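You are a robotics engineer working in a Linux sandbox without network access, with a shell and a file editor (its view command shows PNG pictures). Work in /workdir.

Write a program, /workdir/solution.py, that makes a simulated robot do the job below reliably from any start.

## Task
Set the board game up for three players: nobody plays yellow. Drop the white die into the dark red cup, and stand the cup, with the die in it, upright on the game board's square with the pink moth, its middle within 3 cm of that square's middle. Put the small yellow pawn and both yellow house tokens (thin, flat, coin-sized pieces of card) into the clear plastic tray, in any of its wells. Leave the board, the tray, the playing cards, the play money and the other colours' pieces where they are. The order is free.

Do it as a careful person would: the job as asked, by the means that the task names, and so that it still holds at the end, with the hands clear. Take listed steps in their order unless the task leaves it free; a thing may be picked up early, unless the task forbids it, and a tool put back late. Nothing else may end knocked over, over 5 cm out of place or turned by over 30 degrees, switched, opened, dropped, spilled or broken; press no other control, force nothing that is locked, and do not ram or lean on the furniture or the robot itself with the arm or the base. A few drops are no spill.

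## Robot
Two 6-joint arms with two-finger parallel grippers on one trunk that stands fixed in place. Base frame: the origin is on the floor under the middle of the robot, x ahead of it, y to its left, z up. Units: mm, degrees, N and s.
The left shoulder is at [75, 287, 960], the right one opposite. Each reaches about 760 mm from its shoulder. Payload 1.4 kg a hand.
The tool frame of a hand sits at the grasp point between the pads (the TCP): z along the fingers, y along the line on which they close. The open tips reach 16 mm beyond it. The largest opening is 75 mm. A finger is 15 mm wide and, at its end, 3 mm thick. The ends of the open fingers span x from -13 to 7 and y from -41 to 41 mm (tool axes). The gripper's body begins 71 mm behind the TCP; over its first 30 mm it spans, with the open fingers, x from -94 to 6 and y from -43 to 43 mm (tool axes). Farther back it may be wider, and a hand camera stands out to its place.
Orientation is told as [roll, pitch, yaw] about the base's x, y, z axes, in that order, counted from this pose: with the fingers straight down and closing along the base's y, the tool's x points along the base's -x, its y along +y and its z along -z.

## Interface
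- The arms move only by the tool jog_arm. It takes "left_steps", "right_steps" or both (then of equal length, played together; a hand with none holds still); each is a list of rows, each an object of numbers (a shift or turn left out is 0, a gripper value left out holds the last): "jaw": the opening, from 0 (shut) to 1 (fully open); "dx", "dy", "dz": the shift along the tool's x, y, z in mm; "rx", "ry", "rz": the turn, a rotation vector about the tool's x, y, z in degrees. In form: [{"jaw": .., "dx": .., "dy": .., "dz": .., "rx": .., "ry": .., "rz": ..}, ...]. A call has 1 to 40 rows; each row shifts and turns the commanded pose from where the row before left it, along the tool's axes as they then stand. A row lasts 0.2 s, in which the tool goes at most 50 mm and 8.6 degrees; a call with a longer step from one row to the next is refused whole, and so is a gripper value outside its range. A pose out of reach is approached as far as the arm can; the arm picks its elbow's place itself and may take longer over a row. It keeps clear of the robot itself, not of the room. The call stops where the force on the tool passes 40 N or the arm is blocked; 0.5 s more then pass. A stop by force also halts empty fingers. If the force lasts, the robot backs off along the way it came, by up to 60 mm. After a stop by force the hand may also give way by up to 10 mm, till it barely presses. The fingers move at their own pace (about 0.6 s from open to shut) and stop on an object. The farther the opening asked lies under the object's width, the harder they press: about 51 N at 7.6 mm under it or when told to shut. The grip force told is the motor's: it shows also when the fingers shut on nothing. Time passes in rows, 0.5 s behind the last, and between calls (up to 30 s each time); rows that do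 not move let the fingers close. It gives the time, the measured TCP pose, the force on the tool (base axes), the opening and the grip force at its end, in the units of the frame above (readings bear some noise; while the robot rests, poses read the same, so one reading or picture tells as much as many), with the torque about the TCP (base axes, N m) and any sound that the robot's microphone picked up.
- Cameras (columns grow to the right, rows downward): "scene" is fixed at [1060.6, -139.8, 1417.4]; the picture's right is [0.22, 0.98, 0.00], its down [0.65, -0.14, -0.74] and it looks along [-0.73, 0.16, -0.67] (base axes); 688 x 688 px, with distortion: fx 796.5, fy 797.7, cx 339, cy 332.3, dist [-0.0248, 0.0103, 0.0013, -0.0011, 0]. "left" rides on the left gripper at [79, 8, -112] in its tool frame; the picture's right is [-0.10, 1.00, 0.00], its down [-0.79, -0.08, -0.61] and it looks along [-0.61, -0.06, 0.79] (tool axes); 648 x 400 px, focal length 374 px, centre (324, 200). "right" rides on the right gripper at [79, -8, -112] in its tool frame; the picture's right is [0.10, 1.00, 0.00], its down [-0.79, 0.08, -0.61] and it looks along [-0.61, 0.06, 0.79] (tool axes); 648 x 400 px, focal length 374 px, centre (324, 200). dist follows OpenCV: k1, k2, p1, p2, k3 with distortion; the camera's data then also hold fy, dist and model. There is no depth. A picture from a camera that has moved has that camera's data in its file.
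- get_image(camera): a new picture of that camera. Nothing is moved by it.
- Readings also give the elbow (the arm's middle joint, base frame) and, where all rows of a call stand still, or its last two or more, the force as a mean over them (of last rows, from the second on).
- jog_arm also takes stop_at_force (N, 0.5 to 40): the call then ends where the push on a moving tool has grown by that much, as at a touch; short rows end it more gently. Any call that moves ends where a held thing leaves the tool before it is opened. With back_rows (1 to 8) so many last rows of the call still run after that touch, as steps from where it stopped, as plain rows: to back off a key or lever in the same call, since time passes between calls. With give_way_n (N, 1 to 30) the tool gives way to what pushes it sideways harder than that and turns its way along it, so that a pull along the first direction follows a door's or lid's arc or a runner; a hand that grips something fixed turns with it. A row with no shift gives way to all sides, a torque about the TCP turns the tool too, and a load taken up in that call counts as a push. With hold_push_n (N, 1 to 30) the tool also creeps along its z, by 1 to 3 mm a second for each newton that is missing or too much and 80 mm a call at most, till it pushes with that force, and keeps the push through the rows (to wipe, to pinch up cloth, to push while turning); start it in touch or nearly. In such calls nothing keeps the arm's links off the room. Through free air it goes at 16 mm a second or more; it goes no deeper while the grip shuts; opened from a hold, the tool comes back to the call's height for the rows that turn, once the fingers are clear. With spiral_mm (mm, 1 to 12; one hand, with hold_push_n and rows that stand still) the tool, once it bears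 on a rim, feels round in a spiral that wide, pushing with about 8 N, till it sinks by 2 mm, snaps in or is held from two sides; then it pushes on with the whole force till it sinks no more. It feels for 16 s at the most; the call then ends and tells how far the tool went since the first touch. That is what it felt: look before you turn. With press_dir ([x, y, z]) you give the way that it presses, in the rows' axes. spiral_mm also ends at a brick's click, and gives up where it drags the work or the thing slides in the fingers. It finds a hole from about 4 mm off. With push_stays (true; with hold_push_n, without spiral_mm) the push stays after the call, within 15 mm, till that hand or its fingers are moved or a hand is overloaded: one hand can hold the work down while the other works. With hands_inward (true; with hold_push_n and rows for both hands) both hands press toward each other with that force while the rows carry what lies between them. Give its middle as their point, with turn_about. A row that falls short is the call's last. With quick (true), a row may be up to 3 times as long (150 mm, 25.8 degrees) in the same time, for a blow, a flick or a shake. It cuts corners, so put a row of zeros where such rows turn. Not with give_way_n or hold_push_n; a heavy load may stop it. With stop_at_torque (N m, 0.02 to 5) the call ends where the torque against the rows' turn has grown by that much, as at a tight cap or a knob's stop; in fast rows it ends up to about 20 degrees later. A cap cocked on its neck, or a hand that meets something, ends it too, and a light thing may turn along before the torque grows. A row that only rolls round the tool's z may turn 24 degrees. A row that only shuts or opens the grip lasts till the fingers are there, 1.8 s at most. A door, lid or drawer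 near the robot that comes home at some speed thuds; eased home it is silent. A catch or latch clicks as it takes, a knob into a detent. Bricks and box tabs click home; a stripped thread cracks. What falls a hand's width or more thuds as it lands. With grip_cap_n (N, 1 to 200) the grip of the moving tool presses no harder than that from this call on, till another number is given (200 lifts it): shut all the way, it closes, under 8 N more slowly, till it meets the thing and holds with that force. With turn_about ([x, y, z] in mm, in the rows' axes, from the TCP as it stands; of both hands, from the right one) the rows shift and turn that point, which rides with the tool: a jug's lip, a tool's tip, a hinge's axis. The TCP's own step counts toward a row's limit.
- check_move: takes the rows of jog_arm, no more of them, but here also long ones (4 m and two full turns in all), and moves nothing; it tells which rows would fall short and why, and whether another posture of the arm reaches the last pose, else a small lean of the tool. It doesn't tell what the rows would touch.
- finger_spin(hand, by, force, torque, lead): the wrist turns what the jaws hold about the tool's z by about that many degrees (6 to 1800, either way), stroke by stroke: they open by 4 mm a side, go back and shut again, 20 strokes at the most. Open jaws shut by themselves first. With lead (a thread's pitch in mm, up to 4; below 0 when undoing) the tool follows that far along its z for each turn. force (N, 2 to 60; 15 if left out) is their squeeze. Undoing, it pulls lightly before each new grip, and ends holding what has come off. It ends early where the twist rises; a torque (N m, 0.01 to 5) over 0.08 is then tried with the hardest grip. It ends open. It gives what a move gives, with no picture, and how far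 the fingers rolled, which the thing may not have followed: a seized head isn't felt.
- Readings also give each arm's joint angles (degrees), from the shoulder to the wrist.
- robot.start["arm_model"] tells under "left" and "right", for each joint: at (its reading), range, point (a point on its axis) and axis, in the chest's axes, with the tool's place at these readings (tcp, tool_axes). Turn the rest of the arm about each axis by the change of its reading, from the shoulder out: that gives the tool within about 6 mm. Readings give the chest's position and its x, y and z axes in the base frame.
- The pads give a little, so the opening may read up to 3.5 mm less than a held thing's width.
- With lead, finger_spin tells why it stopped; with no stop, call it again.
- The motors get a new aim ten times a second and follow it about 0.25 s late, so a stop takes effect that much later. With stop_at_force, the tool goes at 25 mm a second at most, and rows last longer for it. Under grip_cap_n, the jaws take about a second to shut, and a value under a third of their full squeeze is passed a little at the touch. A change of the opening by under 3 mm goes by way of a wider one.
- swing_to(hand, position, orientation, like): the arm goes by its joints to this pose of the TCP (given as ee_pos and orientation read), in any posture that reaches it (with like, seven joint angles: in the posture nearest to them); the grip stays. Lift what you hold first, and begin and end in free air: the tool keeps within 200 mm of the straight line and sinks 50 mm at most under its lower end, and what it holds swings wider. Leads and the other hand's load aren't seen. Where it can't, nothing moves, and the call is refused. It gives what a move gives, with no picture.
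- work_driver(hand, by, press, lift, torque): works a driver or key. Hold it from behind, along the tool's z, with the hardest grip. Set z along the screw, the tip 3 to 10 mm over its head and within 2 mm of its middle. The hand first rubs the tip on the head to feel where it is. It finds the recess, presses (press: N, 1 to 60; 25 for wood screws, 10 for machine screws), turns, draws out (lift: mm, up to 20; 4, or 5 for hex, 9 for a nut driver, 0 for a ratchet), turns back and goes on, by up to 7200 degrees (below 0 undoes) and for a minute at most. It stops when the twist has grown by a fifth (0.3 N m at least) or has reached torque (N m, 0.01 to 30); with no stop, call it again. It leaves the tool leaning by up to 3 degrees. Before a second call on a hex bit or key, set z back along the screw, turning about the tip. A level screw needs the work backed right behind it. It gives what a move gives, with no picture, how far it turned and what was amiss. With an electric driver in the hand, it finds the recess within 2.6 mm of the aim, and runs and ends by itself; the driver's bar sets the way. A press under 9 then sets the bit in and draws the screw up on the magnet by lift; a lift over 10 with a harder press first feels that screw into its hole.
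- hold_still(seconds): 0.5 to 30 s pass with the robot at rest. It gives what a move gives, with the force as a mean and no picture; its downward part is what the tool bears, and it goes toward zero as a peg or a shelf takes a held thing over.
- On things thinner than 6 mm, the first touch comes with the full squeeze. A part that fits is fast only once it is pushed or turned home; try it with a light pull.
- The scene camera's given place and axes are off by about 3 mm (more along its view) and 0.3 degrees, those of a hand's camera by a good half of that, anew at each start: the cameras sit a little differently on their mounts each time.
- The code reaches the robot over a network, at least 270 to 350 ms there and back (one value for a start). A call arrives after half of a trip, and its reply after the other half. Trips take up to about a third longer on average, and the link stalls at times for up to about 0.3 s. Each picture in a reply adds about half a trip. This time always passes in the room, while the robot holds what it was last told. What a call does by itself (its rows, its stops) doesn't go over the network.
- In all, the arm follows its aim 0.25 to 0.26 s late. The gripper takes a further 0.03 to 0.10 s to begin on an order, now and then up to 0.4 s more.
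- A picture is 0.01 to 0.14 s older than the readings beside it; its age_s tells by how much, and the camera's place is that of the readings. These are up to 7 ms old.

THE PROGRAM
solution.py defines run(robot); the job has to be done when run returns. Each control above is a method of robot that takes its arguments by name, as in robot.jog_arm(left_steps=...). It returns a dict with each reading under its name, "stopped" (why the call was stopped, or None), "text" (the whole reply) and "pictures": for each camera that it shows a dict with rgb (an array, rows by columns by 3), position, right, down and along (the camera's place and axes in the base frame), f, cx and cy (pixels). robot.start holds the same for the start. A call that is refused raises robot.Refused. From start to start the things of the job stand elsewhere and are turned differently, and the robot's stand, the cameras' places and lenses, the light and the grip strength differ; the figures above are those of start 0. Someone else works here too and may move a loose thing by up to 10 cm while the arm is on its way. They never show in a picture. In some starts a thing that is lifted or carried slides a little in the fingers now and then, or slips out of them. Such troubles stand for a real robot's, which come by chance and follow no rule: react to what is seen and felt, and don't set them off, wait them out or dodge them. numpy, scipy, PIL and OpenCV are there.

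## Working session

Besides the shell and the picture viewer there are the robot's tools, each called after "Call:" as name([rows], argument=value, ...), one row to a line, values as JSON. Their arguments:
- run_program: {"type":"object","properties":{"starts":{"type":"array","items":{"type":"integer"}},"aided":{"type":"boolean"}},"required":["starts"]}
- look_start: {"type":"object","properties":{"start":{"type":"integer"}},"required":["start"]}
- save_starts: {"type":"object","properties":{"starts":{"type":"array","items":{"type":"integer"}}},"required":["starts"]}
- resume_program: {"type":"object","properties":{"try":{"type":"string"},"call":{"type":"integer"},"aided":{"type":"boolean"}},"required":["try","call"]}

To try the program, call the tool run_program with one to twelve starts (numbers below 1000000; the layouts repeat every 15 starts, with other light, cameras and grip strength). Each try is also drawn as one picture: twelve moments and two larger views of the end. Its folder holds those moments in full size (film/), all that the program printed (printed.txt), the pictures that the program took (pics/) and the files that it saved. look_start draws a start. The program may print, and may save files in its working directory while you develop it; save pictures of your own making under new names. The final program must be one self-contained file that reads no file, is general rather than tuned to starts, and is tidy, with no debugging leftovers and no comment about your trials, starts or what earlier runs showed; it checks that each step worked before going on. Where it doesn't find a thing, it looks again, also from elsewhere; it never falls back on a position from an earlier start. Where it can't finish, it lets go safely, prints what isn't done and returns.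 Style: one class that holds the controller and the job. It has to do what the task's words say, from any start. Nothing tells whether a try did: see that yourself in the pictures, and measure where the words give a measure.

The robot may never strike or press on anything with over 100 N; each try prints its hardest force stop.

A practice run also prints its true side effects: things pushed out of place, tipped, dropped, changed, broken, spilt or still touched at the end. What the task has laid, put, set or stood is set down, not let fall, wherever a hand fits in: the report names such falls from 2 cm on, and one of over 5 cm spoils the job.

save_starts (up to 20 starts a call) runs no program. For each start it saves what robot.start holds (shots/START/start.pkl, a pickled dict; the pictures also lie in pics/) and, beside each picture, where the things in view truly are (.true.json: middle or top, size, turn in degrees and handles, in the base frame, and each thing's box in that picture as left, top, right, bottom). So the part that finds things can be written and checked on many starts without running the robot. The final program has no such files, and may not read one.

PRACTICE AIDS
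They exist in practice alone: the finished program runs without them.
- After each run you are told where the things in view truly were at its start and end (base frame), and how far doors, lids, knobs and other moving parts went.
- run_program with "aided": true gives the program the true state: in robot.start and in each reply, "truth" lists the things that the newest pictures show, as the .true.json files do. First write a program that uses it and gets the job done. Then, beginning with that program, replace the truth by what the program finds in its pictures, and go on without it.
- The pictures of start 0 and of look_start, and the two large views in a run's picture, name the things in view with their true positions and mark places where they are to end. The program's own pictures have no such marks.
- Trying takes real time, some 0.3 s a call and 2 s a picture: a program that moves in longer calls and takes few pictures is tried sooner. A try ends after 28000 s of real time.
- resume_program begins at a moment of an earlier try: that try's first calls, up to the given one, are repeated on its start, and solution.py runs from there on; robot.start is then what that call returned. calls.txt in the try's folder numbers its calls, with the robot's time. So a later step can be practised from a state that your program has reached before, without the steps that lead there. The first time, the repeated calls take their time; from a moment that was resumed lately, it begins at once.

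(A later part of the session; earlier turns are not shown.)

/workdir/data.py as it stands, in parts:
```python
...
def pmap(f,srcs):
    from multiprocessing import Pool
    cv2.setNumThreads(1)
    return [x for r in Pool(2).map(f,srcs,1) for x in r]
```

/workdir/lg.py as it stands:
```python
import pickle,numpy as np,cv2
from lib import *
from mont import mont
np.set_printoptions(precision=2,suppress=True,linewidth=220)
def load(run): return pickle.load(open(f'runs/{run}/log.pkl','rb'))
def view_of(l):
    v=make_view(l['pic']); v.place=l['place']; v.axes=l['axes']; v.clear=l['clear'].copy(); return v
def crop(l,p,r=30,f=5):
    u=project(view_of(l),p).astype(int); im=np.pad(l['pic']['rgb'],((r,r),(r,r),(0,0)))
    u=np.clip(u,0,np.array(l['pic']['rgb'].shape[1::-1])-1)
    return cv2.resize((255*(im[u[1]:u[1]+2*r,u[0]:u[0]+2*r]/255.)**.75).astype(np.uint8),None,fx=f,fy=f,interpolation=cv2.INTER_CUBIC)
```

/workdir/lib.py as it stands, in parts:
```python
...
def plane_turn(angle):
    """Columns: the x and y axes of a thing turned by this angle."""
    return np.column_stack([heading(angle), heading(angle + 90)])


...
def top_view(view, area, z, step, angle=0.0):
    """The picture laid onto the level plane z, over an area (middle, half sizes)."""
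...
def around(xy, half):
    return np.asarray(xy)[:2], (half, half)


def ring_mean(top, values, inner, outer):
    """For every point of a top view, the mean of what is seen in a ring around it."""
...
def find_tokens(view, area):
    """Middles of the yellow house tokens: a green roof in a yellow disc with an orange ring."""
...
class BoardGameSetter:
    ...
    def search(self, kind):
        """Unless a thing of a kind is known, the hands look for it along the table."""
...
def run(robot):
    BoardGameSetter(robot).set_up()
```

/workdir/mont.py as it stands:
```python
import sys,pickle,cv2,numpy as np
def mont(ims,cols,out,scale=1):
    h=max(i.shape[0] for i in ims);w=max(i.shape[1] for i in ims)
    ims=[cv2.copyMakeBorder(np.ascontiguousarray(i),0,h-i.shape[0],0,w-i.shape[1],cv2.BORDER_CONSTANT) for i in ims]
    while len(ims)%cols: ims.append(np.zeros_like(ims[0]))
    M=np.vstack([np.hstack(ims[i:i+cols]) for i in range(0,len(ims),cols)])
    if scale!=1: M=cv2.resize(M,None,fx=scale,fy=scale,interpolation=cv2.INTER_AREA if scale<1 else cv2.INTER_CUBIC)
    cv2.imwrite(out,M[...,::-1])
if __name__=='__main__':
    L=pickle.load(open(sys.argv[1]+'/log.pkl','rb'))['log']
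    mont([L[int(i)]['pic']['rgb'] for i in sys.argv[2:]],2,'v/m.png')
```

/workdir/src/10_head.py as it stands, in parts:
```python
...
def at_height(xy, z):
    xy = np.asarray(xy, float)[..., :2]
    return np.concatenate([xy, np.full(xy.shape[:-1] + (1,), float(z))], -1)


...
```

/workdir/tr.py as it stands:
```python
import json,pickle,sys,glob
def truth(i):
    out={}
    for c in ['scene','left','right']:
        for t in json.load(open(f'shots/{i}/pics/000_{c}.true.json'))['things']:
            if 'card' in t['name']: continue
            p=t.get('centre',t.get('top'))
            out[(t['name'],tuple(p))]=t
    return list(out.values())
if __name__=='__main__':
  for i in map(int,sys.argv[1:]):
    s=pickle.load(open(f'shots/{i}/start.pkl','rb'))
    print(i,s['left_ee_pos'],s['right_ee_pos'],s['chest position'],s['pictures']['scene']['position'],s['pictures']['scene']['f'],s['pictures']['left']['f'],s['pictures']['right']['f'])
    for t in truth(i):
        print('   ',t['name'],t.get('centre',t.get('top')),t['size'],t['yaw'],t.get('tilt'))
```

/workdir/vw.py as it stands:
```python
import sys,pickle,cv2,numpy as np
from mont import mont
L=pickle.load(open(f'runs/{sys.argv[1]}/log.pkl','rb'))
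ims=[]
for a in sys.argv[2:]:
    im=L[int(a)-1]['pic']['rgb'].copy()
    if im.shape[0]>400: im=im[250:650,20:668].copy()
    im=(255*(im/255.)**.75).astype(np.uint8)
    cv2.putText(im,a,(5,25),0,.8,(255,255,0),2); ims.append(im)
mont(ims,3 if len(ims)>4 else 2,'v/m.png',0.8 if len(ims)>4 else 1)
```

```bash
cd /workdir && for s in 9 3; do echo "#### $s"; grep -v "^\[.*scene" runs/032_start$s/dev.txt | sed -E 's/ \| (cup|moth|die|pawn)[^|]*//g; s/unseen.*//' | cut -c1-200; done
```

```text
#### 9
     cup[394. -85.] s0.91 e[-6.1  1.4]| tray[566. 183.]175 s0.76 e[-2.4  2.9] | token[399. 216.] s0.61 e[-2.4  2.2] | token[392. 336.] s0.58 e[-2.4  3. ]| die[370.  35.]35 s0.88 e[-3.1  1.5]   
== shove [398.6 216.2] [469.6 210. ]
[2 left t=11.3] [389. 203. 885.  -0.   0.  85.]
     token[401. 212.] s1.11 e[ 0.3 -2. ]   
[3 left t=16.6] [396. 210. 794.  -1.   0.  85.]
     token[401. 211.] s1.28 e[-0.1 -2.7]   
  lower left [393.9 212.  756.    0.    0.   85. ] miss [ 0.5  0.9 -0.1 -0.3 -0.2  0. ] lag [ 3.4 -1.2  4.6 -0.9  0.4 -0.3] True
  touch [-0.4 -0.4 -1.6  0.   0.  -0. ] lag 13.0
  shoved [43.7 -6.7 -1.2  3.3  0.9 -0.4] [70.5 -5.9] 11.799603348733058
  shoved [75.4 -8.7 -0.9  2.2  0.9 -0.3] [70.5 -5.9] 12.099603348733126
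  shoved [75.9 -7.9 -0.7  1.8  1.3 -0.3] [70.5 -5.9] 12.299603348733058
[4 left t=34.5] [468. 205. 865.   2.   1.  85.]
     token[475. 198.] s1.12 e[-0.  -3.9] | token[394. 328.] s0.86 e[-0.5 -4.8]   
     cup[395. -90.] s0.91 e[-4.5 -4.1]| tray[571. 175.]174 s0.75 e[-5.7 -3.6] | token[475. 198.] s1.12 e[-0.1 -4.1] | token[394. 328.] s0.86 e[-0.4 -4.7]| die[372.  30.]35 s0.89 e[-1.3 -4.5]   
== shove [393.6 328.3] [475.1 293.1]
[6 left t=47.2] [384. 313. 887.   0.  -0.  84.]
     token[393. 330.] s1.09 e[-1.1 -3. ]   
[7 left t=52.2] [390. 332. 794.  -1.  -0.  84.]
     token[393. 336.] s1.32 e[-1.3  2.8]   
  lower left [385.7 336.5 756.    0.    0.   84. ] miss [ 0.9  0.7 -0.2  0.1  0.   0. ] lag [ 3.1 -1.9  2.9 -0.3  0.2  0.1] True
  touch [ 0.1  0.3 -2.1 -0.1  0.2  0. ] lag 10.8
  shoved [ 59.  -31.5   0.    1.9  -0.6  -0.5] [ 81.8 -42.2] 10.736106985780339
  shoved [ 82.4 -42.4   0.1   1.7  -0.7  -0.5] [ 81.8 -42.2] 10.736106985780339
  shoved [ 82.6 -42.4   0.3   1.7  -0.7  -0.5] [ 81.8 -42.2] 10.93610698578027
[8 left t=70.5] [466. 295. 863.   3.  -0.  84.]
     token[473. 296.] s1.19 e[-1.  -1.7]   
     cup[395. -90.] s0.91 e[-5.1 -4.2]| tray[572. 176.]174 s0.75 e[-4.7 -2.9] | token[474. 199.] s1.12 e[-1.1 -3.5]| die[371.  30.]35 s0.90 e[-2.4 -4.1] | token[473. 295.] s1.19 e[-1.1 -2.9]   
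     cup[395. -90.] s0.92 e[-5.2 -4.1]| tray[573. 176.]174 s0.76 e[-4.  -2.9] | token[474. 199.] s1.12 e[-1.1 -3.4]| die[371.  30.]35 s0.90 e[-2.4 -4.1] | token[473. 295.] s1.19 e[-1.1 -3.2]   
== draw out [472.9 294.8] [-1.   0.2]
[11 left t=91.0] [467. 283. 888.   0.  -1.  80.]
     token[473. 295.] s1.12 e[-1.2 -3.1]   
[12 left t=96.3] [472. 295. 794.  -1.  -0.  90.]
     token[473. 296.] s1.30 e[-1.2 -2.2]   
  lower left [469.8 296.3 756.    0.    0.   90. ] miss [0.4 0.2 0.9 0.1 0.1 0.2] lag [ 2.3 -0.3  5.2 -0.8 -0.2 -0. ] True
  touch [ 0.2  0.3 -3.  -0.1  0.1  0. ] lag 12.2
== pick token
[13 left t=114.0] [415. 299. 882.   0.   1.  15.]
     token[473. 199.] s1.06 e[-1.6 -2.7] | token[450. 297.] s1.10 e[-2.1 -2. ]   
[14 left t=119.6] [449. 298. 790.   0.  -1.   0.]
     token[473. 200.] s1.24 e[-1.9 -2.4] | token[450. 298.] s1.38 e[-2.4 -1.3]   
  lower left [445.6 297.7 756.    0.    0.    0. ] miss [-0.8  0.4  0.7  0.1  0.2 -0. ] lag [ 1.3  1.4  4.2  0.1 -0.3  0.3] True
  touch [ 1.7 -0.7 -2.6 -0.  -0.3 -0.1] lag 11.6
  seat [-0.06, -0.09] roll 0.2 pitch 0 yaw 0 F [0.7, -0.2, 4.3]
  grip left 37.9 -> 19.5 slide [-0.4 -0. ]
STOP stopped in row 8 (left hand): the held thing left the tool; the commanded pose is now the measured one
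Setback: a move ended early: stopped in row 8 (left hand): the held thing left the tool; the commanded pose is now the measured one.
  grip left 15.3 -> 25.3 slide [-0.4 -0.1]
     cup[395. -90.] s0.92 e[-5.4 -3.9]| tray[573. 177.]174 s0.76 e[-4.  -1.9] | token[473. 200.] s1.24 e[-1.8 -2.3]| die[370.  30.]35 s0.89 e[-3.  -3.5] | token[480. 237.] s0.44 e[-13.5  12.4]   
== draw out [473.2 199.7] [-1.  0.]
[16 left t=162.8] [470. 217. 886.  -2.   2. -99.]
     token[473. 199.] s1.08 e[-1.6 -3. ] | token[493. 215.] s0.95 e[ -0.4 -10. ]   
[17 left t=167.9] [ 475.  198.  796.    1.   -0. -100.]
     token[474. 197.] s1.16 e[-1.3 -5. ] | token[493. 212.] s1.08 e[  0.  -13.4]   
  lower left [ 470.8  197.5  756.     0.     0.  -100. ] miss [ 0.8  0.4  1.2  0.  -0.   0.3] lag [ 2.9  1.5  5.3  0.5 -0.   0. ] True
  touch [-0.  -0.2 -1.9 -0.   0.1 -0. ] lag 13.4
== pick token
[18 left t=186.6] [416. 201. 885.  -1.   0.  -0.]
     token[455. 202.] s1.07 e[-1.1 -4.5]| token[507. 220.] s0.80 e[14.  -5.2]   
[19 left t=192.2] [453. 199. 791.  -1.  -1.  -0.]
     token[454. 202.] s1.37 e[-1.7 -4.4]   
  lower left [450.3 201.6 756.    0.    0.    0. ] miss [ 1.5 -0.5  1.   0.  -0.3  0.2] lag [ 3.2 -2.8  4.9 -0.3 -0.6 -0.1] True
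  touch [-0.3 -0.  -3.9  0.  -0.   0. ] lag 11.0
  seat [-0.06, -0.06] roll 0.3 pitch 0 yaw 0 F [0.7, -1.2, 4.8]
  grip left 37.8 -> 19.3 slide [ 0.1 -0.1]
  carried token [524.3 156.7 798.8  -0.3 -20.6  -0.8] w 19.3 19.3
     tray[574. 175.]175 s0.71 e[-3.3 -4.1]   
  lower left [522.8 154.6 767.1   0.  -20.    0. ] miss [ 2.1 -1.6  2.1 -0.1 -0.6  0.2] lag [ 4.2 -0.6  7.1 -0.5 -0.7 -0.1] True
  grip left 19.3 -> 29.5 slide [-0.8  0.2]
[21 left t=222.8] [521. 153. 799.   0. -19.   0.]
     token[535. 153.] s1.06 e[-0.7 -8.2] | token[507. 233.] s0.87 e[13.6  8.3]   
     cup[395. -92.] s0.92 e[-4.7 -6. ]| tray[574. 174.]174 s0.76 e[-2.5 -4.7]| die[371.  28.]35 s0.91 e[-1.9 -5.9] | token[535. 155.] s1.06 e[-0.7 -6.1]   
The game is set up for three players.
#### 3
     cup[ 366. -139.] s0.91 e[1.1 2.5]| tray[564.  89.]-2 s0.81 e[2.2 2.4] | token[407. 183.] s0.64 e[1.  2.6] | token[400. 361.] s0.60 e[0.2 2.2]| die[385. -19.]20 s0.87 e[1.7 2.8]   
== shove [407.  182.6] [469.4 180.4]
[2 left t=13.7] [401. 199. 887.   0.  -0. -92.]
     token[406. 180.] s1.13 e[ 0.4 -0.1]   
[3 left t=19.4] [402. 180. 793.   0.  -0. -92.]
     token[406. 179.] s1.37 e[-0.1 -0.8]   
  lower left [399.  179.4 756.    0.    0.  -92. ] miss [ 0.4 -0.2  0.1 -0.1 -0.1  0.1] lag [ 3.4  0.3  3.8  0.7 -0.4 -0.2] True
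  touch [ 0.1 -0.2 -1.2  0.   0.1  0.1] lag 12.6
  shoved [35.3  1.1  0.4 -2.9  1.3  0.7] [62.2 -1.9] 12.957723036072707
  shoved [66.4 -2.5  0.6 -2.3  1.   0.6] [62.2 -1.9] 13.157723036072753
  shoved [66.4 -2.8  0.6 -2.   1.   0.6] [62.2 -1.9] 13.157723036072753
[4 left t=37.4] [463. 177. 862.  -3.   1. -92.]
     token[470. 177.] s1.22 e[-0.5  0.3]   
     cup[ 365. -143.] s0.91 e[-0.4 -0.7]| tray[566.  86.]356 s0.80 e[-2.6  0.1] | token[471. 177.] s1.22 e[-0.4  0.1] | token[399. 358.] s0.61 e[-0.9 -0.7]| die[383. -22.]20 s0.87 e[ 0.3 -0.4]   
== shove [399.1 358.3] [466.1 200.4]
[6 left t=53.0] [386. 344. 886.   0.  -0.  86.]
     token[399. 358.] s1.11 e[-0.6 -0.9]   
[7 left t=58.2] [394. 358. 794.  -1.  -0.  86.]
     token[399. 359.] s1.36 e[-0.7 -0.5]   
  lower left [392.3 359.  756.    0.    0.   86. ] miss [-0.3  0.4 -1.   0.1  0.  -0.1] lag [ 1.9 -0.1  3.7 -0.6 -0.1  0.1] True
  touch [ 0.2 -0.1 -0.8 -0.1  0.3  0.1] lag 12.9
  shoved [  59.1 -125.9    0.2   -0.4   -0.9    0. ] [  66.8 -158.2] 13.133285924398479
  shoved [  68.2 -160.5    0.7   -1.    -0.7   -0.1] [  66.8 -158.2] 13.533285924398456
  shoved [  68.3 -160.5    0.6   -1.    -0.6   -0.1] [  66.8 -158.2] 13.433285924398547
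[8 left t=80.0] [458. 199. 863.  -0.  -0.  86.]
     token[471. 177.] s1.23 e[-0.3 -0.2] | token[465. 203.] s1.19 e[-0.7 -0.3]   
     cup[ 364. -143.] s0.91 e[-0.5 -0.9]| tray[567.  86.]356 s0.79 e[-1.5 -0.2] | token[471. 177.] s1.23 e[-0.4 -0.2] | token[465. 203.] s1.19 e[-0.7 -0.2]| die[383. -22.]20 s0.87 e[ 0.3 -0.5]   
     cup[ 364. -143.] s0.91 e[-0.5 -0.9]| tray[568.  86.]356 s0.79 e[-1.  -0.3] | token[471. 177.] s1.23 e[-0.4 -0.2] | token[465. 203.] s1.19 e[-0.7 -0.2]| die[383. -22.]20 s0.87 e[ 0.3 -0.5]   
== draw out [470.6 176.8] [-0.9 -0.5]
[11 left t=102.6] [471. 192. 888.   0.  -0. -99.]
     token[471. 177.] s1.12 e[-0.3 -0.3] | token[466. 203.] s1.20 e[-0.3 -0.3]   
[12 left t=107.8] [ 471.  175.  795.    1.   -0. -100.]
     token[471. 176.] s1.36 e[-0.3 -0.6] | token[466. 202.] s1.45 e[-0.3 -0.6]   
  lower left [ 468.1  174.9  756.     0.     0.  -100. ] miss [ 0.4 -0.7 -0.2  0.1 -0.1  0.1] lag [ 1.2 -0.3  4.5  0.5 -0.3 -0.2] True
  touch [ 0.3  0.2 -0.5  0.1  0.1  0. ] lag 14.0
== pick token
[13 left t=127.1] [391. 202. 876.  -0. -23.  -0.]
     token[454. 163.] s1.04 e[ 0.2 -0.1] | token[466. 202.] s1.02 e[-0.1 -0.6]   
[14 left t=133.0] [465. 203. 791.  -0. -24.   0.]
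     token[454. 163.] s1.40 e[0.3 0.3] | token[466. 203.] s1.38 e[-0.1 -0.3]   
  lower left [461.6 202.7 757.1   0.  -24.    0. ] miss [ 0.6 -0.1  1.5  0.2 -0.3  0.1] lag [ 3.1 -1.2  4.9  0.1 -0.8  0.2] True
  touch [-0.1 -0.2 -4.  -0.  -0.1 -0. ] lag 10.9
  seat [0.27, -0.17, -0.14, -0.16] roll -0.2 pitch -24 yaw 0 F [-1.1, -1.5, 6.0]
  grip left 37.8 -> 15.5 slide [1.  0.4]
Setback: the token is not in the fingers.
  grip left 15.5 -> 25.6 slide [ 0.3 -0.8]
     cup[ 365. -143.] s0.92 e[-0.  -0.7]| tray[569.  86.]356 s0.80 e[-0.5 -0.3] | token[454. 163.] s1.40 e[0.2 0.1]| die[384. -22.]20 s0.88 e[ 0.7 -0.5] | token[472. 202.] s0.61 e[-0.7 -0.7]   
== pick token
[16 left t=172.9] [425. 166. 886.  -1.  -6.   1.]
     token[454. 163.] s1.12 e[ 0.  -0.1] | token[472. 202.] s1.08 e[-0.8 -0.8]   
[17 left t=178.6] [453. 160. 792.  -0.  -7.   0.]
     token[454. 163.] s1.38 e[0.3 0.2] | token[472. 203.] s1.32 e[-0.7 -0.3]   
  lower left [451.6 163.2 756.5   0.   -6.    0. ] miss [ 0.2  0.3 -0.2  0.1  0.4 -0.1] lag [ 1.1 -1.7  5.2 -0.1 -0.2 -0. ] True
  touch [ 0.1  0.2 -1.6  0.   0.  -0.1] lag 13.6
  seat [0.09, -0.12] roll 0.0 pitch -6 yaw 0 F [1.8, -0.1, 5.1]
  grip left 37.7 -> 15.1 slide [0.5 0.3]
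Setback: the token is not in the fingers.
  grip left 15.1 -> 24.8 slide [-0.1 -0.4]
     cup[ 365. -143.] s0.91 e[ 0.3 -0.6]| tray[569.  86.]356 s0.79 e[-0.2  0.1]| die[384. -22.]20 s0.86 e[ 0.9 -0.3] | token[472. 203.] s1.32 e[-0.7 -0.4] | token[459. 164.] s0.62 e[ 0.2 -0.2]   
== draw out [472.3 202.6] [-0.9  0.3]
[19 left t=215.0] [465. 193. 886.  -1.   0.  80.]
     token[472. 202.] s1.14 e[-0.8 -0.5] | token[459. 164.] s1.07 e[-0.  -0.1]   
[20 left t=220.6] [471. 201. 793.  -1.   0.  80.]
     token[472. 203.] s1.35 e[-0.7 -0.4] | token[459. 164.] s1.46 e[0.  0.1]   
  lower left [469.5 203.7 756.    0.    0.   80. ] miss [ 1.6  0.8  1.1 -0.1 -0.   0. ] lag [ 2.9 -1.2  5.6 -0.6  0.1  0.1] True
  touch [ 0.  -0.4 -2.3 -0.   0.1  0. ] lag 13.3
== pick token
[21 left t=239.3] [400. 165. 876.  -0. -17.   0.]
     token[452. 207.] s1.11 e[-0.2 -0.6] | token[459. 164.] s1.08 e[-0.1 -0.2]   
[22 left t=245.0] [458. 161. 790.  -0. -19.   0.]
     token[452. 208.] s1.42 e[-0.1 -0.2] | token[459. 164.] s1.38 e[-0.1  0.2]   
  lower left [456.4 164.2 757.1   0.  -18.    0. ] miss [-1.1  1.9 -1.3  0.2  0.4 -0.1] lag [-0.4 -0.9  3.9 -0.1 -0.4  0.4] True
  touch [ 0.3 -0.4 -1.  -0.   0.   0. ] lag 12.9
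  seat [0.23, -0.03, -0.18] roll -0.3 pitch -18 yaw 0 F [1.1, -0.7, 6.4]
  grip left 38.0 -> 19.4 slide [ 3.  -0.8]
  carried token [517.1 162.6 800.1  -0.5 -20.4   0.2] w 19.4 19.4
     tray[569.  86.]356 s0.77 e[0.1 0.3]   
  lower left [517.5 164.8 767.1   0.  -20.    0. ] miss [ 1.5 -0.2  1.6 -0.2 -0.1  0.2] lag [ 1.6 -3.1  6.1 -0.6 -0.5  0.4] True
  grip left 19.4 -> 29.5 slide [0.1 0.1]
[24 left t=277.9] [515. 165. 805.   0. -19.  -0.]
     token[522. 164.] s1.27 e[-0.1 -0.4]   
     cup[ 365. -142.] s0.91 e[ 0.5 -0.5]| tray[569.  86.]356 s0.80 e[0.5 0.4]| die[384. -22.]20 s0.88 e[ 1.  -0.2] | token[452. 208.] s1.42 e[-0.  -0.2] | token[522. 164.] s1.27 e[-0.3 -0.2]   
== pick token
[26 left t=293.2] [434. 208. 888.  -0.  -1.   1.]
     token[452. 208.] s1.11 e[-0.1 -0.2]   
[27 left t=298.9] [452. 206. 790.  -0.  -1.   0.]
     token[452. 208.] s1.37 e[0.  0.1]   
  lower left [448.  208.1 756.    0.    0.    0. ] miss [-1.6  1.1 -0.1  0.2  0.4 -0. ] lag [ 0.1 -0.4  4.8  0.2 -0.   0.1] True
  touch [ 0.3  0.2 -1.5  0.  -0.  -0. ] lag 13.3
  seat [-0.08, -0.15] roll 0.1 pitch 0 yaw 0 F [2.6, -1.2, 5.1]
  grip left 38.0 -> 19.7 slide [ 0.3 -0.1]
  carried token [519.9 115.8 793.   -0.8 -28.9  -0.1] w 19.7 19.7
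     tray[570.  87.]356 s0.76 e[0.7 0.5]   
  lower left [522.5 114.3 768.1   0.  -30.    0. ] miss [-1.3  0.9 -2.7  0.4  0.2  0.1] lag [ 1.6 -0.2  5.5 -0.1 -0.4 -0. ] True
  grip left 19.7 -> 29.7 slide [0.1 0.1]
[29 left t=331.0] [518. 118. 799.   1. -29.  -0.]
     token[522. 163.] s1.27 e[-0.2 -0.5] | token[530. 117.] s1.18 e[ 0.6 -0.4]   
     cup[ 366. -143.] s0.91 e[ 0.5 -0.5]| tray[570.  86.]356 s0.80 e[1.  0.5]| die[384. -22.]20 s0.87 e[ 1.  -0.3] | token[522. 164.] s1.27 e[-0.3 -0.3] | token[529. 117.] s1.18 e[ 0.4 -0.1]   
The game is set up for three players.
```

```bash
cd /workdir && for s in 5 0; do echo "#### $s"; grep  -E "^(==|  [a-z]|STOP|Setb)" runs/032_start$s/dev.txt | cut -c1-170; done
```

```text
#### 5
== shove [378.8 184. ] [482.4 162. ]
  lower left [367.2 187.5 756.    0.    0.   78. ] miss [-2.2  1.   1.4  0.6  0.1 -0.2] lag [ 0.7 -0.4  4.7 -0.  -0.4 -0.2] True
  touch [-0.2 -0.2 -1.3  0.   0.4  0. ] lag 13.4
  shoved [ 74.3 -19.5  -0.3   2.8   1.7  -0.5] [104.4 -22.7] 12.978970349612496
  shoved [111.4 -25.4  -0.1   1.2   1.5  -0.5] [104.4 -22.7] 13.178970349612541
  shoved [111.5 -24.1  -0.    0.4   1.4  -0.4] [104.4 -22.7] 13.278970349612564
== shove [410.3 340.4] [494.5 219.8]
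  lower left [402.3 343.9 756.    0.    0.   74. ] miss [-0.1  1.3  2.1 -0.2  0.1 -0. ] lag [ 2.5  0.5  5.1 -0.3 -0.3 -0. ] True
  touch [ 0.2 -0.5 -1.  -0.1  0.1 -0.1] lag 14.1
  shoved [ 70.  -96.7  -0.4   0.4  -0.9   0.1] [  84.5 -122.2] 13.760179360820985
  shoved [  87.3 -121.8    0.1    0.    -1.1    0.2] [  84.5 -122.2] 14.260179360820985
  shoved [  87.6 -122.1    0.2   -0.1   -1.2    0.3] [  84.5 -122.2] 14.360179360821007
== draw out [494.1 225.3] [-0.9  0.3]
  lower left [491.3 226.7 756.    0.    0.   80. ] miss [-0.   0.7  2.   0.2 -0.1  0.2] lag [ 1.8 -0.8  6.  -0.3 -0.6  0.3] True
  touch [ 0.1  0.2 -0.4  0.   0.2 -0.1] lag 10.6
== pick token
  lower left [472.8 229.3 756.    0.    0.  -15. ] miss [-0.4  0.9  0.6  0.1  0.3  0. ] lag [ 0.9  2.8  4.1  0.2 -0.3  0.5] True
  touch [ 1.1 -1.2 -3.2  0.1 -0.2 -0.2] lag 10.9
  seat [-0.08, -0.1] roll 0.1 pitch 0 yaw -15 F [2.2, 0.3, 3.9]
  grip left 38.0 -> 20.0 slide [0.3 0.1]
  carried token [528.9 128.4 789.8  -1.8 -29.3 -28. ] w 20.0 20.0
  lower left [532.1 123.7 768.1   0.  -30.  -30. ] miss [ 0.2 -0.6  2.1  0.7 -0.2 -0.7] lag [ 2.5 -0.1  6.7  0.1 -0.8  0.1] True
  grip left 20.0 -> 30.2 slide [-0.2  0.3]
== draw out [487.5 155.7] [-0.9  0.3]
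  lower left [483.9 156.5 756.    0.    0.   80. ] miss [ 1.  -0.8  1.1 -0.1  0.  -0.2] lag [ 2.8 -2.1  6.2 -0.6 -0.2 -0.2] True
  touch [-0.  -0.2 -0.5 -0.  -0.  -0. ] lag 10.7
== pick token
  lower left [464.6 160.3 756.    0.    0.  -15. ] miss [-2.3  0.5 -0.2  0.1  0.4 -0.1] lag [ 0.2  2.2  4.3 -0.  -0.3  0.2] True
  touch [ 0.3 -0.2 -2.5  0.   0.   0. ] lag 11.8
  seat [0.06, 0.07] roll 0.3 pitch 0 yaw -15 F [6.8, -1.6, 3.7]
  grip left 37.9 -> 19.5 slide [ 0.3 -0.1]
STOP stopped in row 4 (left hand): the held thing left the tool; the commanded pose is now the measured one
Setback: a move ended early: stopped in row 4 (left hand): the held thing left the tool; the commanded pose is now the measured one.
  grip left 14.8 -> 25.1 slide [0.1 0. ]
== draw out [487.5 157. ] [-0.9  0.3]
  lower left [484.8 157.9 756.    0.    0.   80. ] miss [ 1.2 -0.6  2.8 -0.2 -0.  -0. ] lag [ 2.8 -1.5  7.4 -0.6 -0.2 -0.2] True
  touch [-0.3 -0.1 -2.   0.1  0.1 -0. ] lag 10.4
== pick token
  lower left [466.  158.6 756.    0.    0.   75. ] miss [-0.  -0.2 -0.1  0.1  0.  -0.1] lag [ 2.  -1.3  5.4 -0.6  0.1 -0.7] True
  touch [-0.3 -1.2 -0.6 -0.1 -0.1  0. ] lag 14.8
  seat [0.22, 0.23, 0.16, -0.42, -0.36, -0.2] roll -1.4 pitch 0 yaw 75 F [2.9, 0.7, 5.7]
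  grip left 38.1 -> 19.6 slide [-0.1 -1.4]
  carried token [545.1 166.8 789.7  -2.  -25.9   1.7] w 19.6 19.6
  lower left [548.6 167.7 768.1   0.  -30.    0. ] miss [-0.6  1.   0.4  0.3 -0.5 -0.2] lag [ 1.2  1.3  4.5 -0.3 -0.5  0.3] True
  grip left 19.6 -> 29.8 slide [-0.1 -0.6]
#### 0
== shove [432.8 117. ] [464.7 117.6]
  lower left [416.6 114.6 756.    0.    0.  -89. ] miss [-3.3  2.3 -0.4 -0.7  0.4  0. ] lag [-0.7  0.3  5.2 -0.2 -0.6 -0.2] True
  touch [ 0.1 -0.  -0.9  0.2  0.2 -0. ] lag 14.3
  shoved [15.4  2.1 -0.7 -2.1  1.4  0.5] [33.4  1.3] 13.55332501025066
  shoved [17.3  2.6 -1.2 -5.6  2.3  0.4] [33.4  1.3] 13.05332501025066
  shoved [27.8  2.3 -1.5 -6.9  2.2  0.7] [33.4  1.3] 12.753325010250705
== shove [404.4 158.4] [450.4 160. ]
  lower left [397.9 158.3 756.    0.    0.  -88. ] miss [-1.8  0.4 -0.  -0.3  0.1 -0.2] lag [ 1.4 -0.5  4.1  0.6  0.  -0. ] True
  touch [ 0.6  0.9 -2.7  0.   0.1  0.1] lag 11.4
  shoved [26.5  3.  -0.2 -2.4  0.9  0.4] [45.8  1.3] 11.241929037519185
  shoved [48.3  1.  -0.2 -2.1  0.7  0.5] [45.8  1.3] 11.241929037519185
  shoved [48.6  0.9 -0.1 -2.   0.7  0.5] [45.8  1.3] 11.341929037519208
== draw out [453.3 160. ] [-0.9  0.5]
  lower left [450.7 161.7 756.    0.    0.  -90. ] miss [ 2.6 -1.8  2.4  0.2 -0.4 -0. ] lag [ 4.1 -1.1  6.9  0.8 -0.2 -0.2] True
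  touch [-0.5 -0.2 -4.4  0.   0.1 -0. ] lag 12.5
== pick token
  lower left [437.4 168.1 756.    0.    0.    0. ] miss [-0.5 -0.2  0.2 -0.   0.5  0.1] lag [-0.5 -0.6  1.3  0.  -0.2 -0. ] True
  touch [ 0.4 -0.2 -5.9 -0.  -0.   0. ] lag 10.4
  seat [0.11, -0.04] roll -0.1 pitch 0 yaw 0 F [3.6, -0.9, 5.0]
  grip left 37.7 -> 19.3 slide [0.6 1.1]
  carried token [505.9 135.2 794.6   1.3 -19.2  -1.2] w 19.3 19.3
  lower left [506.9 134.2 767.1   0.  -20.    0. ] miss [-2.2 -0.2 -2.2 -0.1  0.3  0.1] lag [ 0.6 -1.   3.8 -0.3 -0.5  0. ] True
  grip left 19.3 -> 29.4 slide [-0.1 -0.3]
== draw out [459.6 115.6] [-0.9  0.3]
  lower left [457.  116.3 756.    0.    0.  -90. ] miss [ 0.5 -1.2 -0.5 -0.  -0.1 -0.1] lag [ 1.9 -2.   3.3  0.5 -0.2 -0.2] True
  touch [ 1.3 -0.9 -1.9  0.4 -0.2  0. ] lag 11.4
== pick token
  lower left [437.9 124.8 756.    0.    0.    0. ] miss [-1.5  0.7 -1.3 -0.   0.5 -0. ] lag [ 1.3 -2.1  4.5  0.1 -0.4 -0.1] True
  touch [ 0.8 -0.8 -3.1 -0.1 -0.2 -0. ] lag 11.4
  seat [-0.01, -0.08] roll -0.2 pitch 0 yaw 0 F [-1.6, 0.5, 3.9]
  grip left 38.1 -> 19.7 slide [0.3 0.1]
STOP stopped in row 6 (left hand): the held thing left the tool; the commanded pose is now the measured one
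Setback: a move ended early: stopped in row 6 (left hand): the held thing left the tool; the commanded pose is now the measured one.
  grip left 15.1 -> 25.3 slide [-0.1 -0.1]
```

```bash
cd /workdir && cat > a10.py <<'E'
import re,glob,sys
rows=[]
for d in sorted(sum((glob.glob(f'runs/{r}_*') for r in sys.argv[1:]),[]),key=lambda d:(int(d.split('start')[1])%15,d)):
    try: T=open(d+'/dev.txt').read()
    except: continue
    out=[]
    for part in T.split('== pick ')[1:]:
        kind=part.split()[0]; g=re.search(r'grip (\w+) [\d.]+ -> ([\d.]+) slide',part)
        if not g: continue
        slip=re.search(r'stopped in row (\d+).*left the tool',part); miss='not in the fingers' in part
        seat=re.search(r'seat (\[.*?\]) roll (\S+) pitch (\S+) yaw (\S+)',part)
        c=re.search(r'carried.* w (\S+) (\S+)',part)
        tag=f"{kind[0].upper()}{g[1][0]}{g[2]}"+(f"(p{seat[3]}y{seat[4]})" if seat else '')+(f">{c[2]}" if c and c[2]!=g[2] else '')+(f" SLIP{slip[1]}" if slip else ' MISS' if miss else '')
        out.append(tag)
    s=int(d.split('start')[1]); print(s%15,d[5:8],s,' | '.join(out))
E
python a10.py 027 029 031 032
```

```text
0 029 120 Dr12.7 | Cr60.6 | Tl19.5(p1y0) | Tl19.7(p0y0) | Pl25.7>25.8
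0 032 0 Tl19.3(p0y0) | Tl19.7(p0y0) SLIP6
1 027 106 Dl12.2 | Dl12.2 | Cr60.1 | Tl19.4(p1y0) | Tl19.4(p0y0) | Pl25.3
1 031 121 Dl12.6 | Cr60.4>61.3 | Tl19.5(p0y0) | Tl19.8(p0y0) SLIP5 | Tl19.4(p0y-120) | Pl12.2
2 027 107 Dr12.7 | Cr60.1 | Tl19.3(p1y0) | Tl19.1(p0y0) SLIP5 | Pl25.9>25.8
2 031 122 Dl12.7>11.9 | Cr59.9 | Tl19.4(p1y0) | Tl19.3(p0y0) | Pl25.3>25.7
3 027 108 Dr12.4 | Cr60.1 | Tl19.6(p0y0)>14.9 SLIP4 | Tl19.4(p0y0) | Tl19.0(p0y0)>19.2 SLIP5 | Pl25.7 | Tl19.0(p-32y0)
3 031 123 Dr12.4 | Cr60.2 | Tl19.1(p1y0) | Tl19.5(p0y0) | Pl25.8>25.7
3 032 3 Tl15.5(p-24y0) MISS | Tl15.1(p-6y0) MISS | Tl19.4(p-18y0) | Tl19.7(p0y0)
4 027 109 Dr12.7 | Cr61.4 | Tl19.6(p0y0) | Tl19.6(p1y0) | Pl25.5>25.4
4 031 124 Dr12.7 | Cr60.7 | Tl19.5(p0y0) SLIP6 | Tl19.5(p0y0) | Pl25.6>25.5
5 027 110 Cr60.1 | Tl19.5(p0y0) | Tl19.3(p0y0) | Pl25.6 | Dr12.6
5 031 125 Dl12.4 | Cr60.2 | Tl19.3(p0y0) | Tl19.7(p1y0) | Pl25.5
5 032 5 Tl20.0(p0y-15) | Tl19.5(p0y-15) SLIP4 | Tl19.6(p0y75)
6 029 111 Dl12.5 | Cr59.8>60.2 | Tl19.5(p0y15) | Tl19.8(p0y0) | Pl26.0>25.9
6 031 126 Dl12.4 | Cr60.0>59.9 | Tl19.4(p0y15) | Tl19.4(p0y0) | Pl25.7
7 029 112 Dl12.3 | Cr60.8 | Tl19.5(p0y15) | Tl19.4(p0y0) | Pl25.9
7 031 127 Dl12.7 | Cr60.8 | Tl19.5(p0y15) | Tl19.3(p0y0) | Pl25.8
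8 029 113 Dl12.6 | Cr60.4 | Tl19.5(p0y-15) | Tl19.7(p0y0) | Pl25.7
8 031 128 Dl12.6 | Cr60.6 | Tl19.7(p1y0) | Tl15.8(p0y0) MISS | Tl19.3(p0y0) | Pl25.3
9 029 114 Dr12.6 | Cr60.7 | Tl19.5(p0y0) SLIP8 | Tl19.9(p1y0)>15.0 SLIP9 | Tl19.3(p-6y0) | Pl26.1
9 031 129 Dl12.2 | Cr62.0 | Tl19.6(p0y0) SLIP7 | Tl19.3(p0y0) | Pl25.8>25.6
9 032 9 Tl19.5(p0y0) SLIP8 | Tl19.3(p0y0)
10 029 115 Dl12.6 | Cr61.2>61.6 | Tl19.2(p1y-45) | Tl19.6(p0y0) | Pl25.3
10 031 130 Dl12.5 | Cr61.0 | Tl19.4(p1y-45) | Tl19.2(p0y0) | Pl25.4
11 029 116 Dr12.7 | Cr60.8 | Tl19.8(p0y15) | Tl19.8(p0y0) | Pl25.6
11 031 131 Dl12.3>12.2 | Cr60.8 | Tl19.5(p0y15) | Tl19.6(p0y0) SLIP11 | Tl19.3(p0y0) | Pl25.5
12 027 102 Dr12.4>12.5 | Cr60.6 | Tl19.4(p-1y0) | Tl19.6(p0y0) | Pl25.6>25.5
12 029 117 Dr12.8 | Cr60.7>60.2 | Tl19.5(p0y0)>15.5 SLIP12 | Tl19.3(p0y0) | Pl25.7>25.5
12 031 132 Cr60.7 | Tl19.1(p0y0) | Tl19.4(p0y0) | Pl25.5
13 029 118 Dl12.4>12.3 | Cr60.6 | Tl20.2(p0y0) | Tl19.8(p0y0) | Pl26.0
14 029 119 Dl12.3 | Cr61.5 | Tl19.5(p0y0) | Tl19.4(p0y0) | Pl26.0
```

```bash
cd /workdir && cat > a11.py <<'E'
import re,glob,sys,numpy as np
from lib import *
np.set_printoptions(precision=0,suppress=True)
f=lambda s:np.array(s.split(),float)
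for d in sorted(sum((glob.glob(f'runs/{r}_*') for r in sys.argv[1:]),[])):
    try: T=open(d+'/dev.txt').read()
    except: continue
    for m in re.finditer(r'STOP stopped in row (\d+).*left the tool',T):
        before,after=T[:m.start()],T[m.end():]
        low=f(re.findall(r'lower left \[(.*?)\]',before[before.rfind('== pick'):])[0])
        tray=re.findall(r'tray\[(.*?)\](-?\d+)',before)[-1]; tray2=re.search(r'tray\[(.*?)\](-?\d+)',after)
        line=[l for l in after.split('\n') if 'tray[' in l and 'moth[' in l or 'cup[' in l and 'tray[' in l][0]
        toks=[f(t) for t in re.findall(r'token\[(.*?)\]',line)]
        R=plane_turn(float(tray[1])); c=f(tray[0])
        print(d[5:],'row',m[1],'from',low[:2],'loc',(low[:2]-c)@R,'tray moved',f(tray2[1])-c,int(tray2[2])-int(tray[1]),'tokens',[(t.tolist(),((t-c)@R).round().tolist()) for t in toks], 'carried' in before[before.rfind('== pick'):])
E
python a11.py 027 029 031 032
```

```text
027_start107 row 5 from [374. 274.] loc [ 217. -100.] tray moved [0. 0.] -1 tokens [([496.0, 99.0], [42.0, 23.0]), ([482.0, 50.0], [38.0, 73.0])] True
027_start108 row 4 from [401. 184.] loc [-163.   85.] tray moved [ 1. -3.] -360 tokens [([400.0, 363.0], [-170.0, 264.0]), ([430.0, 174.0], [-134.0, 76.0]), ([322.0, -264.0], [-226.0, -365.0])] False
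027_start108 row 5 from [426. 173.] loc [-139.   79.] tray moved [0. 0.] 0 tokens [([323.0, -265.0], [-226.0, -362.0]), ([524.0, 166.0], [-41.0, 76.0]), ([458.0, 151.0], [-106.0, 58.0])] False
029_start114 row 8 from [399. 215.] loc [173. -15.] tray moved [0. 1.] 0 tokens [([397.0, 335.0], [188.0, -134.0]), ([511.0, 175.0], [58.0, 13.0])] False
029_start114 row 9 from [392. 338.] loc [ 193. -136.] tray moved [2. 1.] 0 tokens [([512.0, 177.0], [57.0, 12.0]), ([458.0, 236.0], [117.0, -41.0])] False
029_start117 row 12 from [386. 297.] loc [-188.  230.] tray moved [ 2. -2.] 0 tokens [([507.0, 164.0], [-65.0, 99.0])] False
031_start121 row 5 from [404. 147.] loc [ 92. 192.] tray moved [0. 0.] 0 tokens [([530.0, 169.0], [36.0, 77.0]), ([443.0, 143.0], [66.0, 162.0])] False
031_start124 row 6 from [445. 182.] loc [165. 149.] tray moved [-1.  0.] 0 tokens [([484.0, 224.0], [169.0, 91.0]), ([591.0, 138.0], [33.0, 74.0])] True
031_start129 row 7 from [396. 209.] loc [175. -25.] tray moved [0. 5.] 0 tokens [([394.0, 329.0], [188.0, -144.0]), ([455.0, 180.0], [115.0, -1.0])] False
031_start131 row 11 from [363. 445.] loc [-283. -258.] tray moved [ 0. -1.] 0 tokens [([509.0, 188.0], [-55.0, -70.0]), ([418.0, 279.0], [-129.0, -175.0])] False
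032_start0 row 6 from [438. 125.] loc [-16. 163.] tray moved [1. 0.] -1 tokens [([512.0, 133.0], [-10.0, 88.0]), ([524.0, 170.0], [27.0, 75.0])] False
032_start5 row 4 from [465. 160.] loc [-126.   42.] tray moved [ 1. -1.] 0 tokens [([541.0, 118.0], [-41.0, 23.0]), ([488.0, 157.0], [-103.0, 46.0])] False
032_start9 row 8 from [446. 298.] loc [ 139. -108.] tray moved [0. 1.] 0 tokens [([473.0, 200.0], [102.0, -13.0]), ([480.0, 237.0], [99.0, -51.0])] False
```

```bash
cd /workdir && export OMP_NUM_THREADS=1 OPENBLAS_NUM_THREADS=1 && cat > t20.py <<'E'
from data import *
def fit_token(view,xy,z):
    near = top_view(view, around(xy, 22), z, 0.4)
    rim = ring_mean(near, near.yellow, 5.5, 10.5) - ring_mean(near, near.yellow, 10.5, 13)
    ring = (ring_mean(near, near.green, 6, 7.5) + ring_mean(near, near.green, 9.5, 11)) / 2 - ring_mean(near, near.green, 7.8, 9.2)
    score = np.where(np.hypot(*near.local.T).T < 5, np.maximum(rim, 0) + 3 * ring, -1)
    return score.max()
def one(run):
    L=load(run); out=[]
    for i,l in enumerate(L[:36],1):
        if l['cam']=='scene': continue
        v=view_of(l); m=dict(L[1]['things']).get('moth'); v.stripe_x=m[0]+84.5
        for t in find_tokens(v,around(v.place+v.axes[:,2]*130,220)):
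            ray=at_height(t.xy,741)-v.place
            S=[fit_token(v,(v.place+ray*(z-v.place[2])/ray[2])[:2],z) for z in (741,744.5,755,767)]
            out.append((run[5:],i,t.xy.round(),round(np.linalg.norm(ray)),round(float(t.score),2),np.array(S)))
    return out
R=pmap(one,[os.path.basename(r) for r in sorted(glob.glob('runs/032_*')+glob.glob('runs/031_*')+glob.glob('runs/029_start11[1-9]'))])
pickle.dump(R,open('t20.pkl','wb'))
print(len(R))
for r in sorted(R,key=lambda r:-r[5][3]/max(r[5][:2].max(),.05))[:25]: print(r,round(r[5][3]/r[5][:2].max(),2))
E
time python t20.py; python vw.py 032_start9 15 16 17 21
```

```text
382
('tart9', 21, array([515., 234.]), 189, 0.86, array([0.43, 0.51, 0.66, 0.83], dtype=float32)) 1.62
('tart114', 32, array([536., 113.]), 193, 0.95, array([0.57, 0.54, 0.86, 0.8 ], dtype=float32)) 1.42
('tart9', 16, array([494., 211.]), 273, 0.96, array([0.57, 0.58, 0.63, 0.81], dtype=float32)) 1.41
('tart114', 23, array([529., 172.]), 193, 0.93, array([0.57, 0.57, 0.97, 0.79], dtype=float32)) 1.39
('tart9', 17, array([493., 205.]), 182, 1.03, array([0.62, 0.65, 0.67, 0.9 ], dtype=float32)) 1.38
('tart9', 18, array([509., 220.]), 309, 0.8, array([0.55, 0.57, 0.65, 0.73], dtype=float32)) 1.27
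('tart116', 24, array([612., 162.]), 190, 0.45, array([0.36, 0.35, 0.34, 0.44], dtype=float32)) 1.25
('tart129', 20, array([551., 152.]), 359, 0.61, array([0.39, 0.41, 0.45, 0.5 ], dtype=float32)) 1.24
('tart114', 23, array([538., 126.]), 195, 0.85, array([0.46, 0.45, 0.74, 0.57], dtype=float32)) 1.24
('tart129', 18, array([543., 155.]), 198, 0.88, array([0.5 , 0.55, 0.84, 0.64], dtype=float32)) 1.17
('tart131', 32, array([612., 165.]), 191, 0.44, array([0.34, 0.34, 0.33, 0.4 ], dtype=float32)) 1.15
('tart121', 26, array([535., 172.]), 344, 0.9, array([0.56, 0.6 , 0.67, 0.66], dtype=float32)) 1.12
('tart114', 25, array([529., 126.]), 360, 0.71, array([0.49, 0.5 , 0.54, 0.55], dtype=float32)) 1.1
('tart114', 29, array([521., 173.]), 349, 0.84, array([0.57, 0.6 , 0.66, 0.66], dtype=float32)) 1.1
('tart122', 21, array([496.,  64.]), 361, 0.7, array([0.47, 0.48, 0.52, 0.52], dtype=float32)) 1.08
('tart114', 29, array([528., 128.]), 347, 0.81, array([0.55, 0.58, 0.63, 0.62], dtype=float32)) 1.08
('tart114', 17, array([511., 182.]), 374, 0.71, array([0.49, 0.51, 0.54, 0.55], dtype=float32)) 1.07
('tart126', 24, array([534., 315.]), 244, 0.93, array([0.63, 0.73, 0.89, 0.77], dtype=float32)) 1.06
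('tart118', 16, array([476., 129.]), 359, 0.77, array([0.54, 0.56, 0.59, 0.59], dtype=float32)) 1.05
('tart122', 16, array([503.,  99.]), 392, 0.75, array([0.52, 0.53, 0.56, 0.55], dtype=float32)) 1.04
('tart112', 22, array([579., 261.]), 390, 0.82, array([0.54, 0.56, 0.59, 0.58], dtype=float32)) 1.04
('tart132', 26, array([517., 129.]), 384, 0.79, array([0.53, 0.54, 0.57, 0.56], dtype=float32)) 1.03
('tart118', 21, array([476., 131.]), 326, 0.8, array([0.56, 0.57, 0.6 , 0.59], dtype=float32)) 1.03
('tart132', 31, array([531.,  79.]), 330, 0.87, array([0.58, 0.6 , 0.63, 0.6 ], dtype=float32)) 1.01
('tart111', 22, array([531., 258.]), 358, 0.85, array([0.57, 0.6 , 0.63, 0.6 ], dtype=float32)) 1.01
real	0m50.934s
user	1m33.537s
sys	0m6.138s
```

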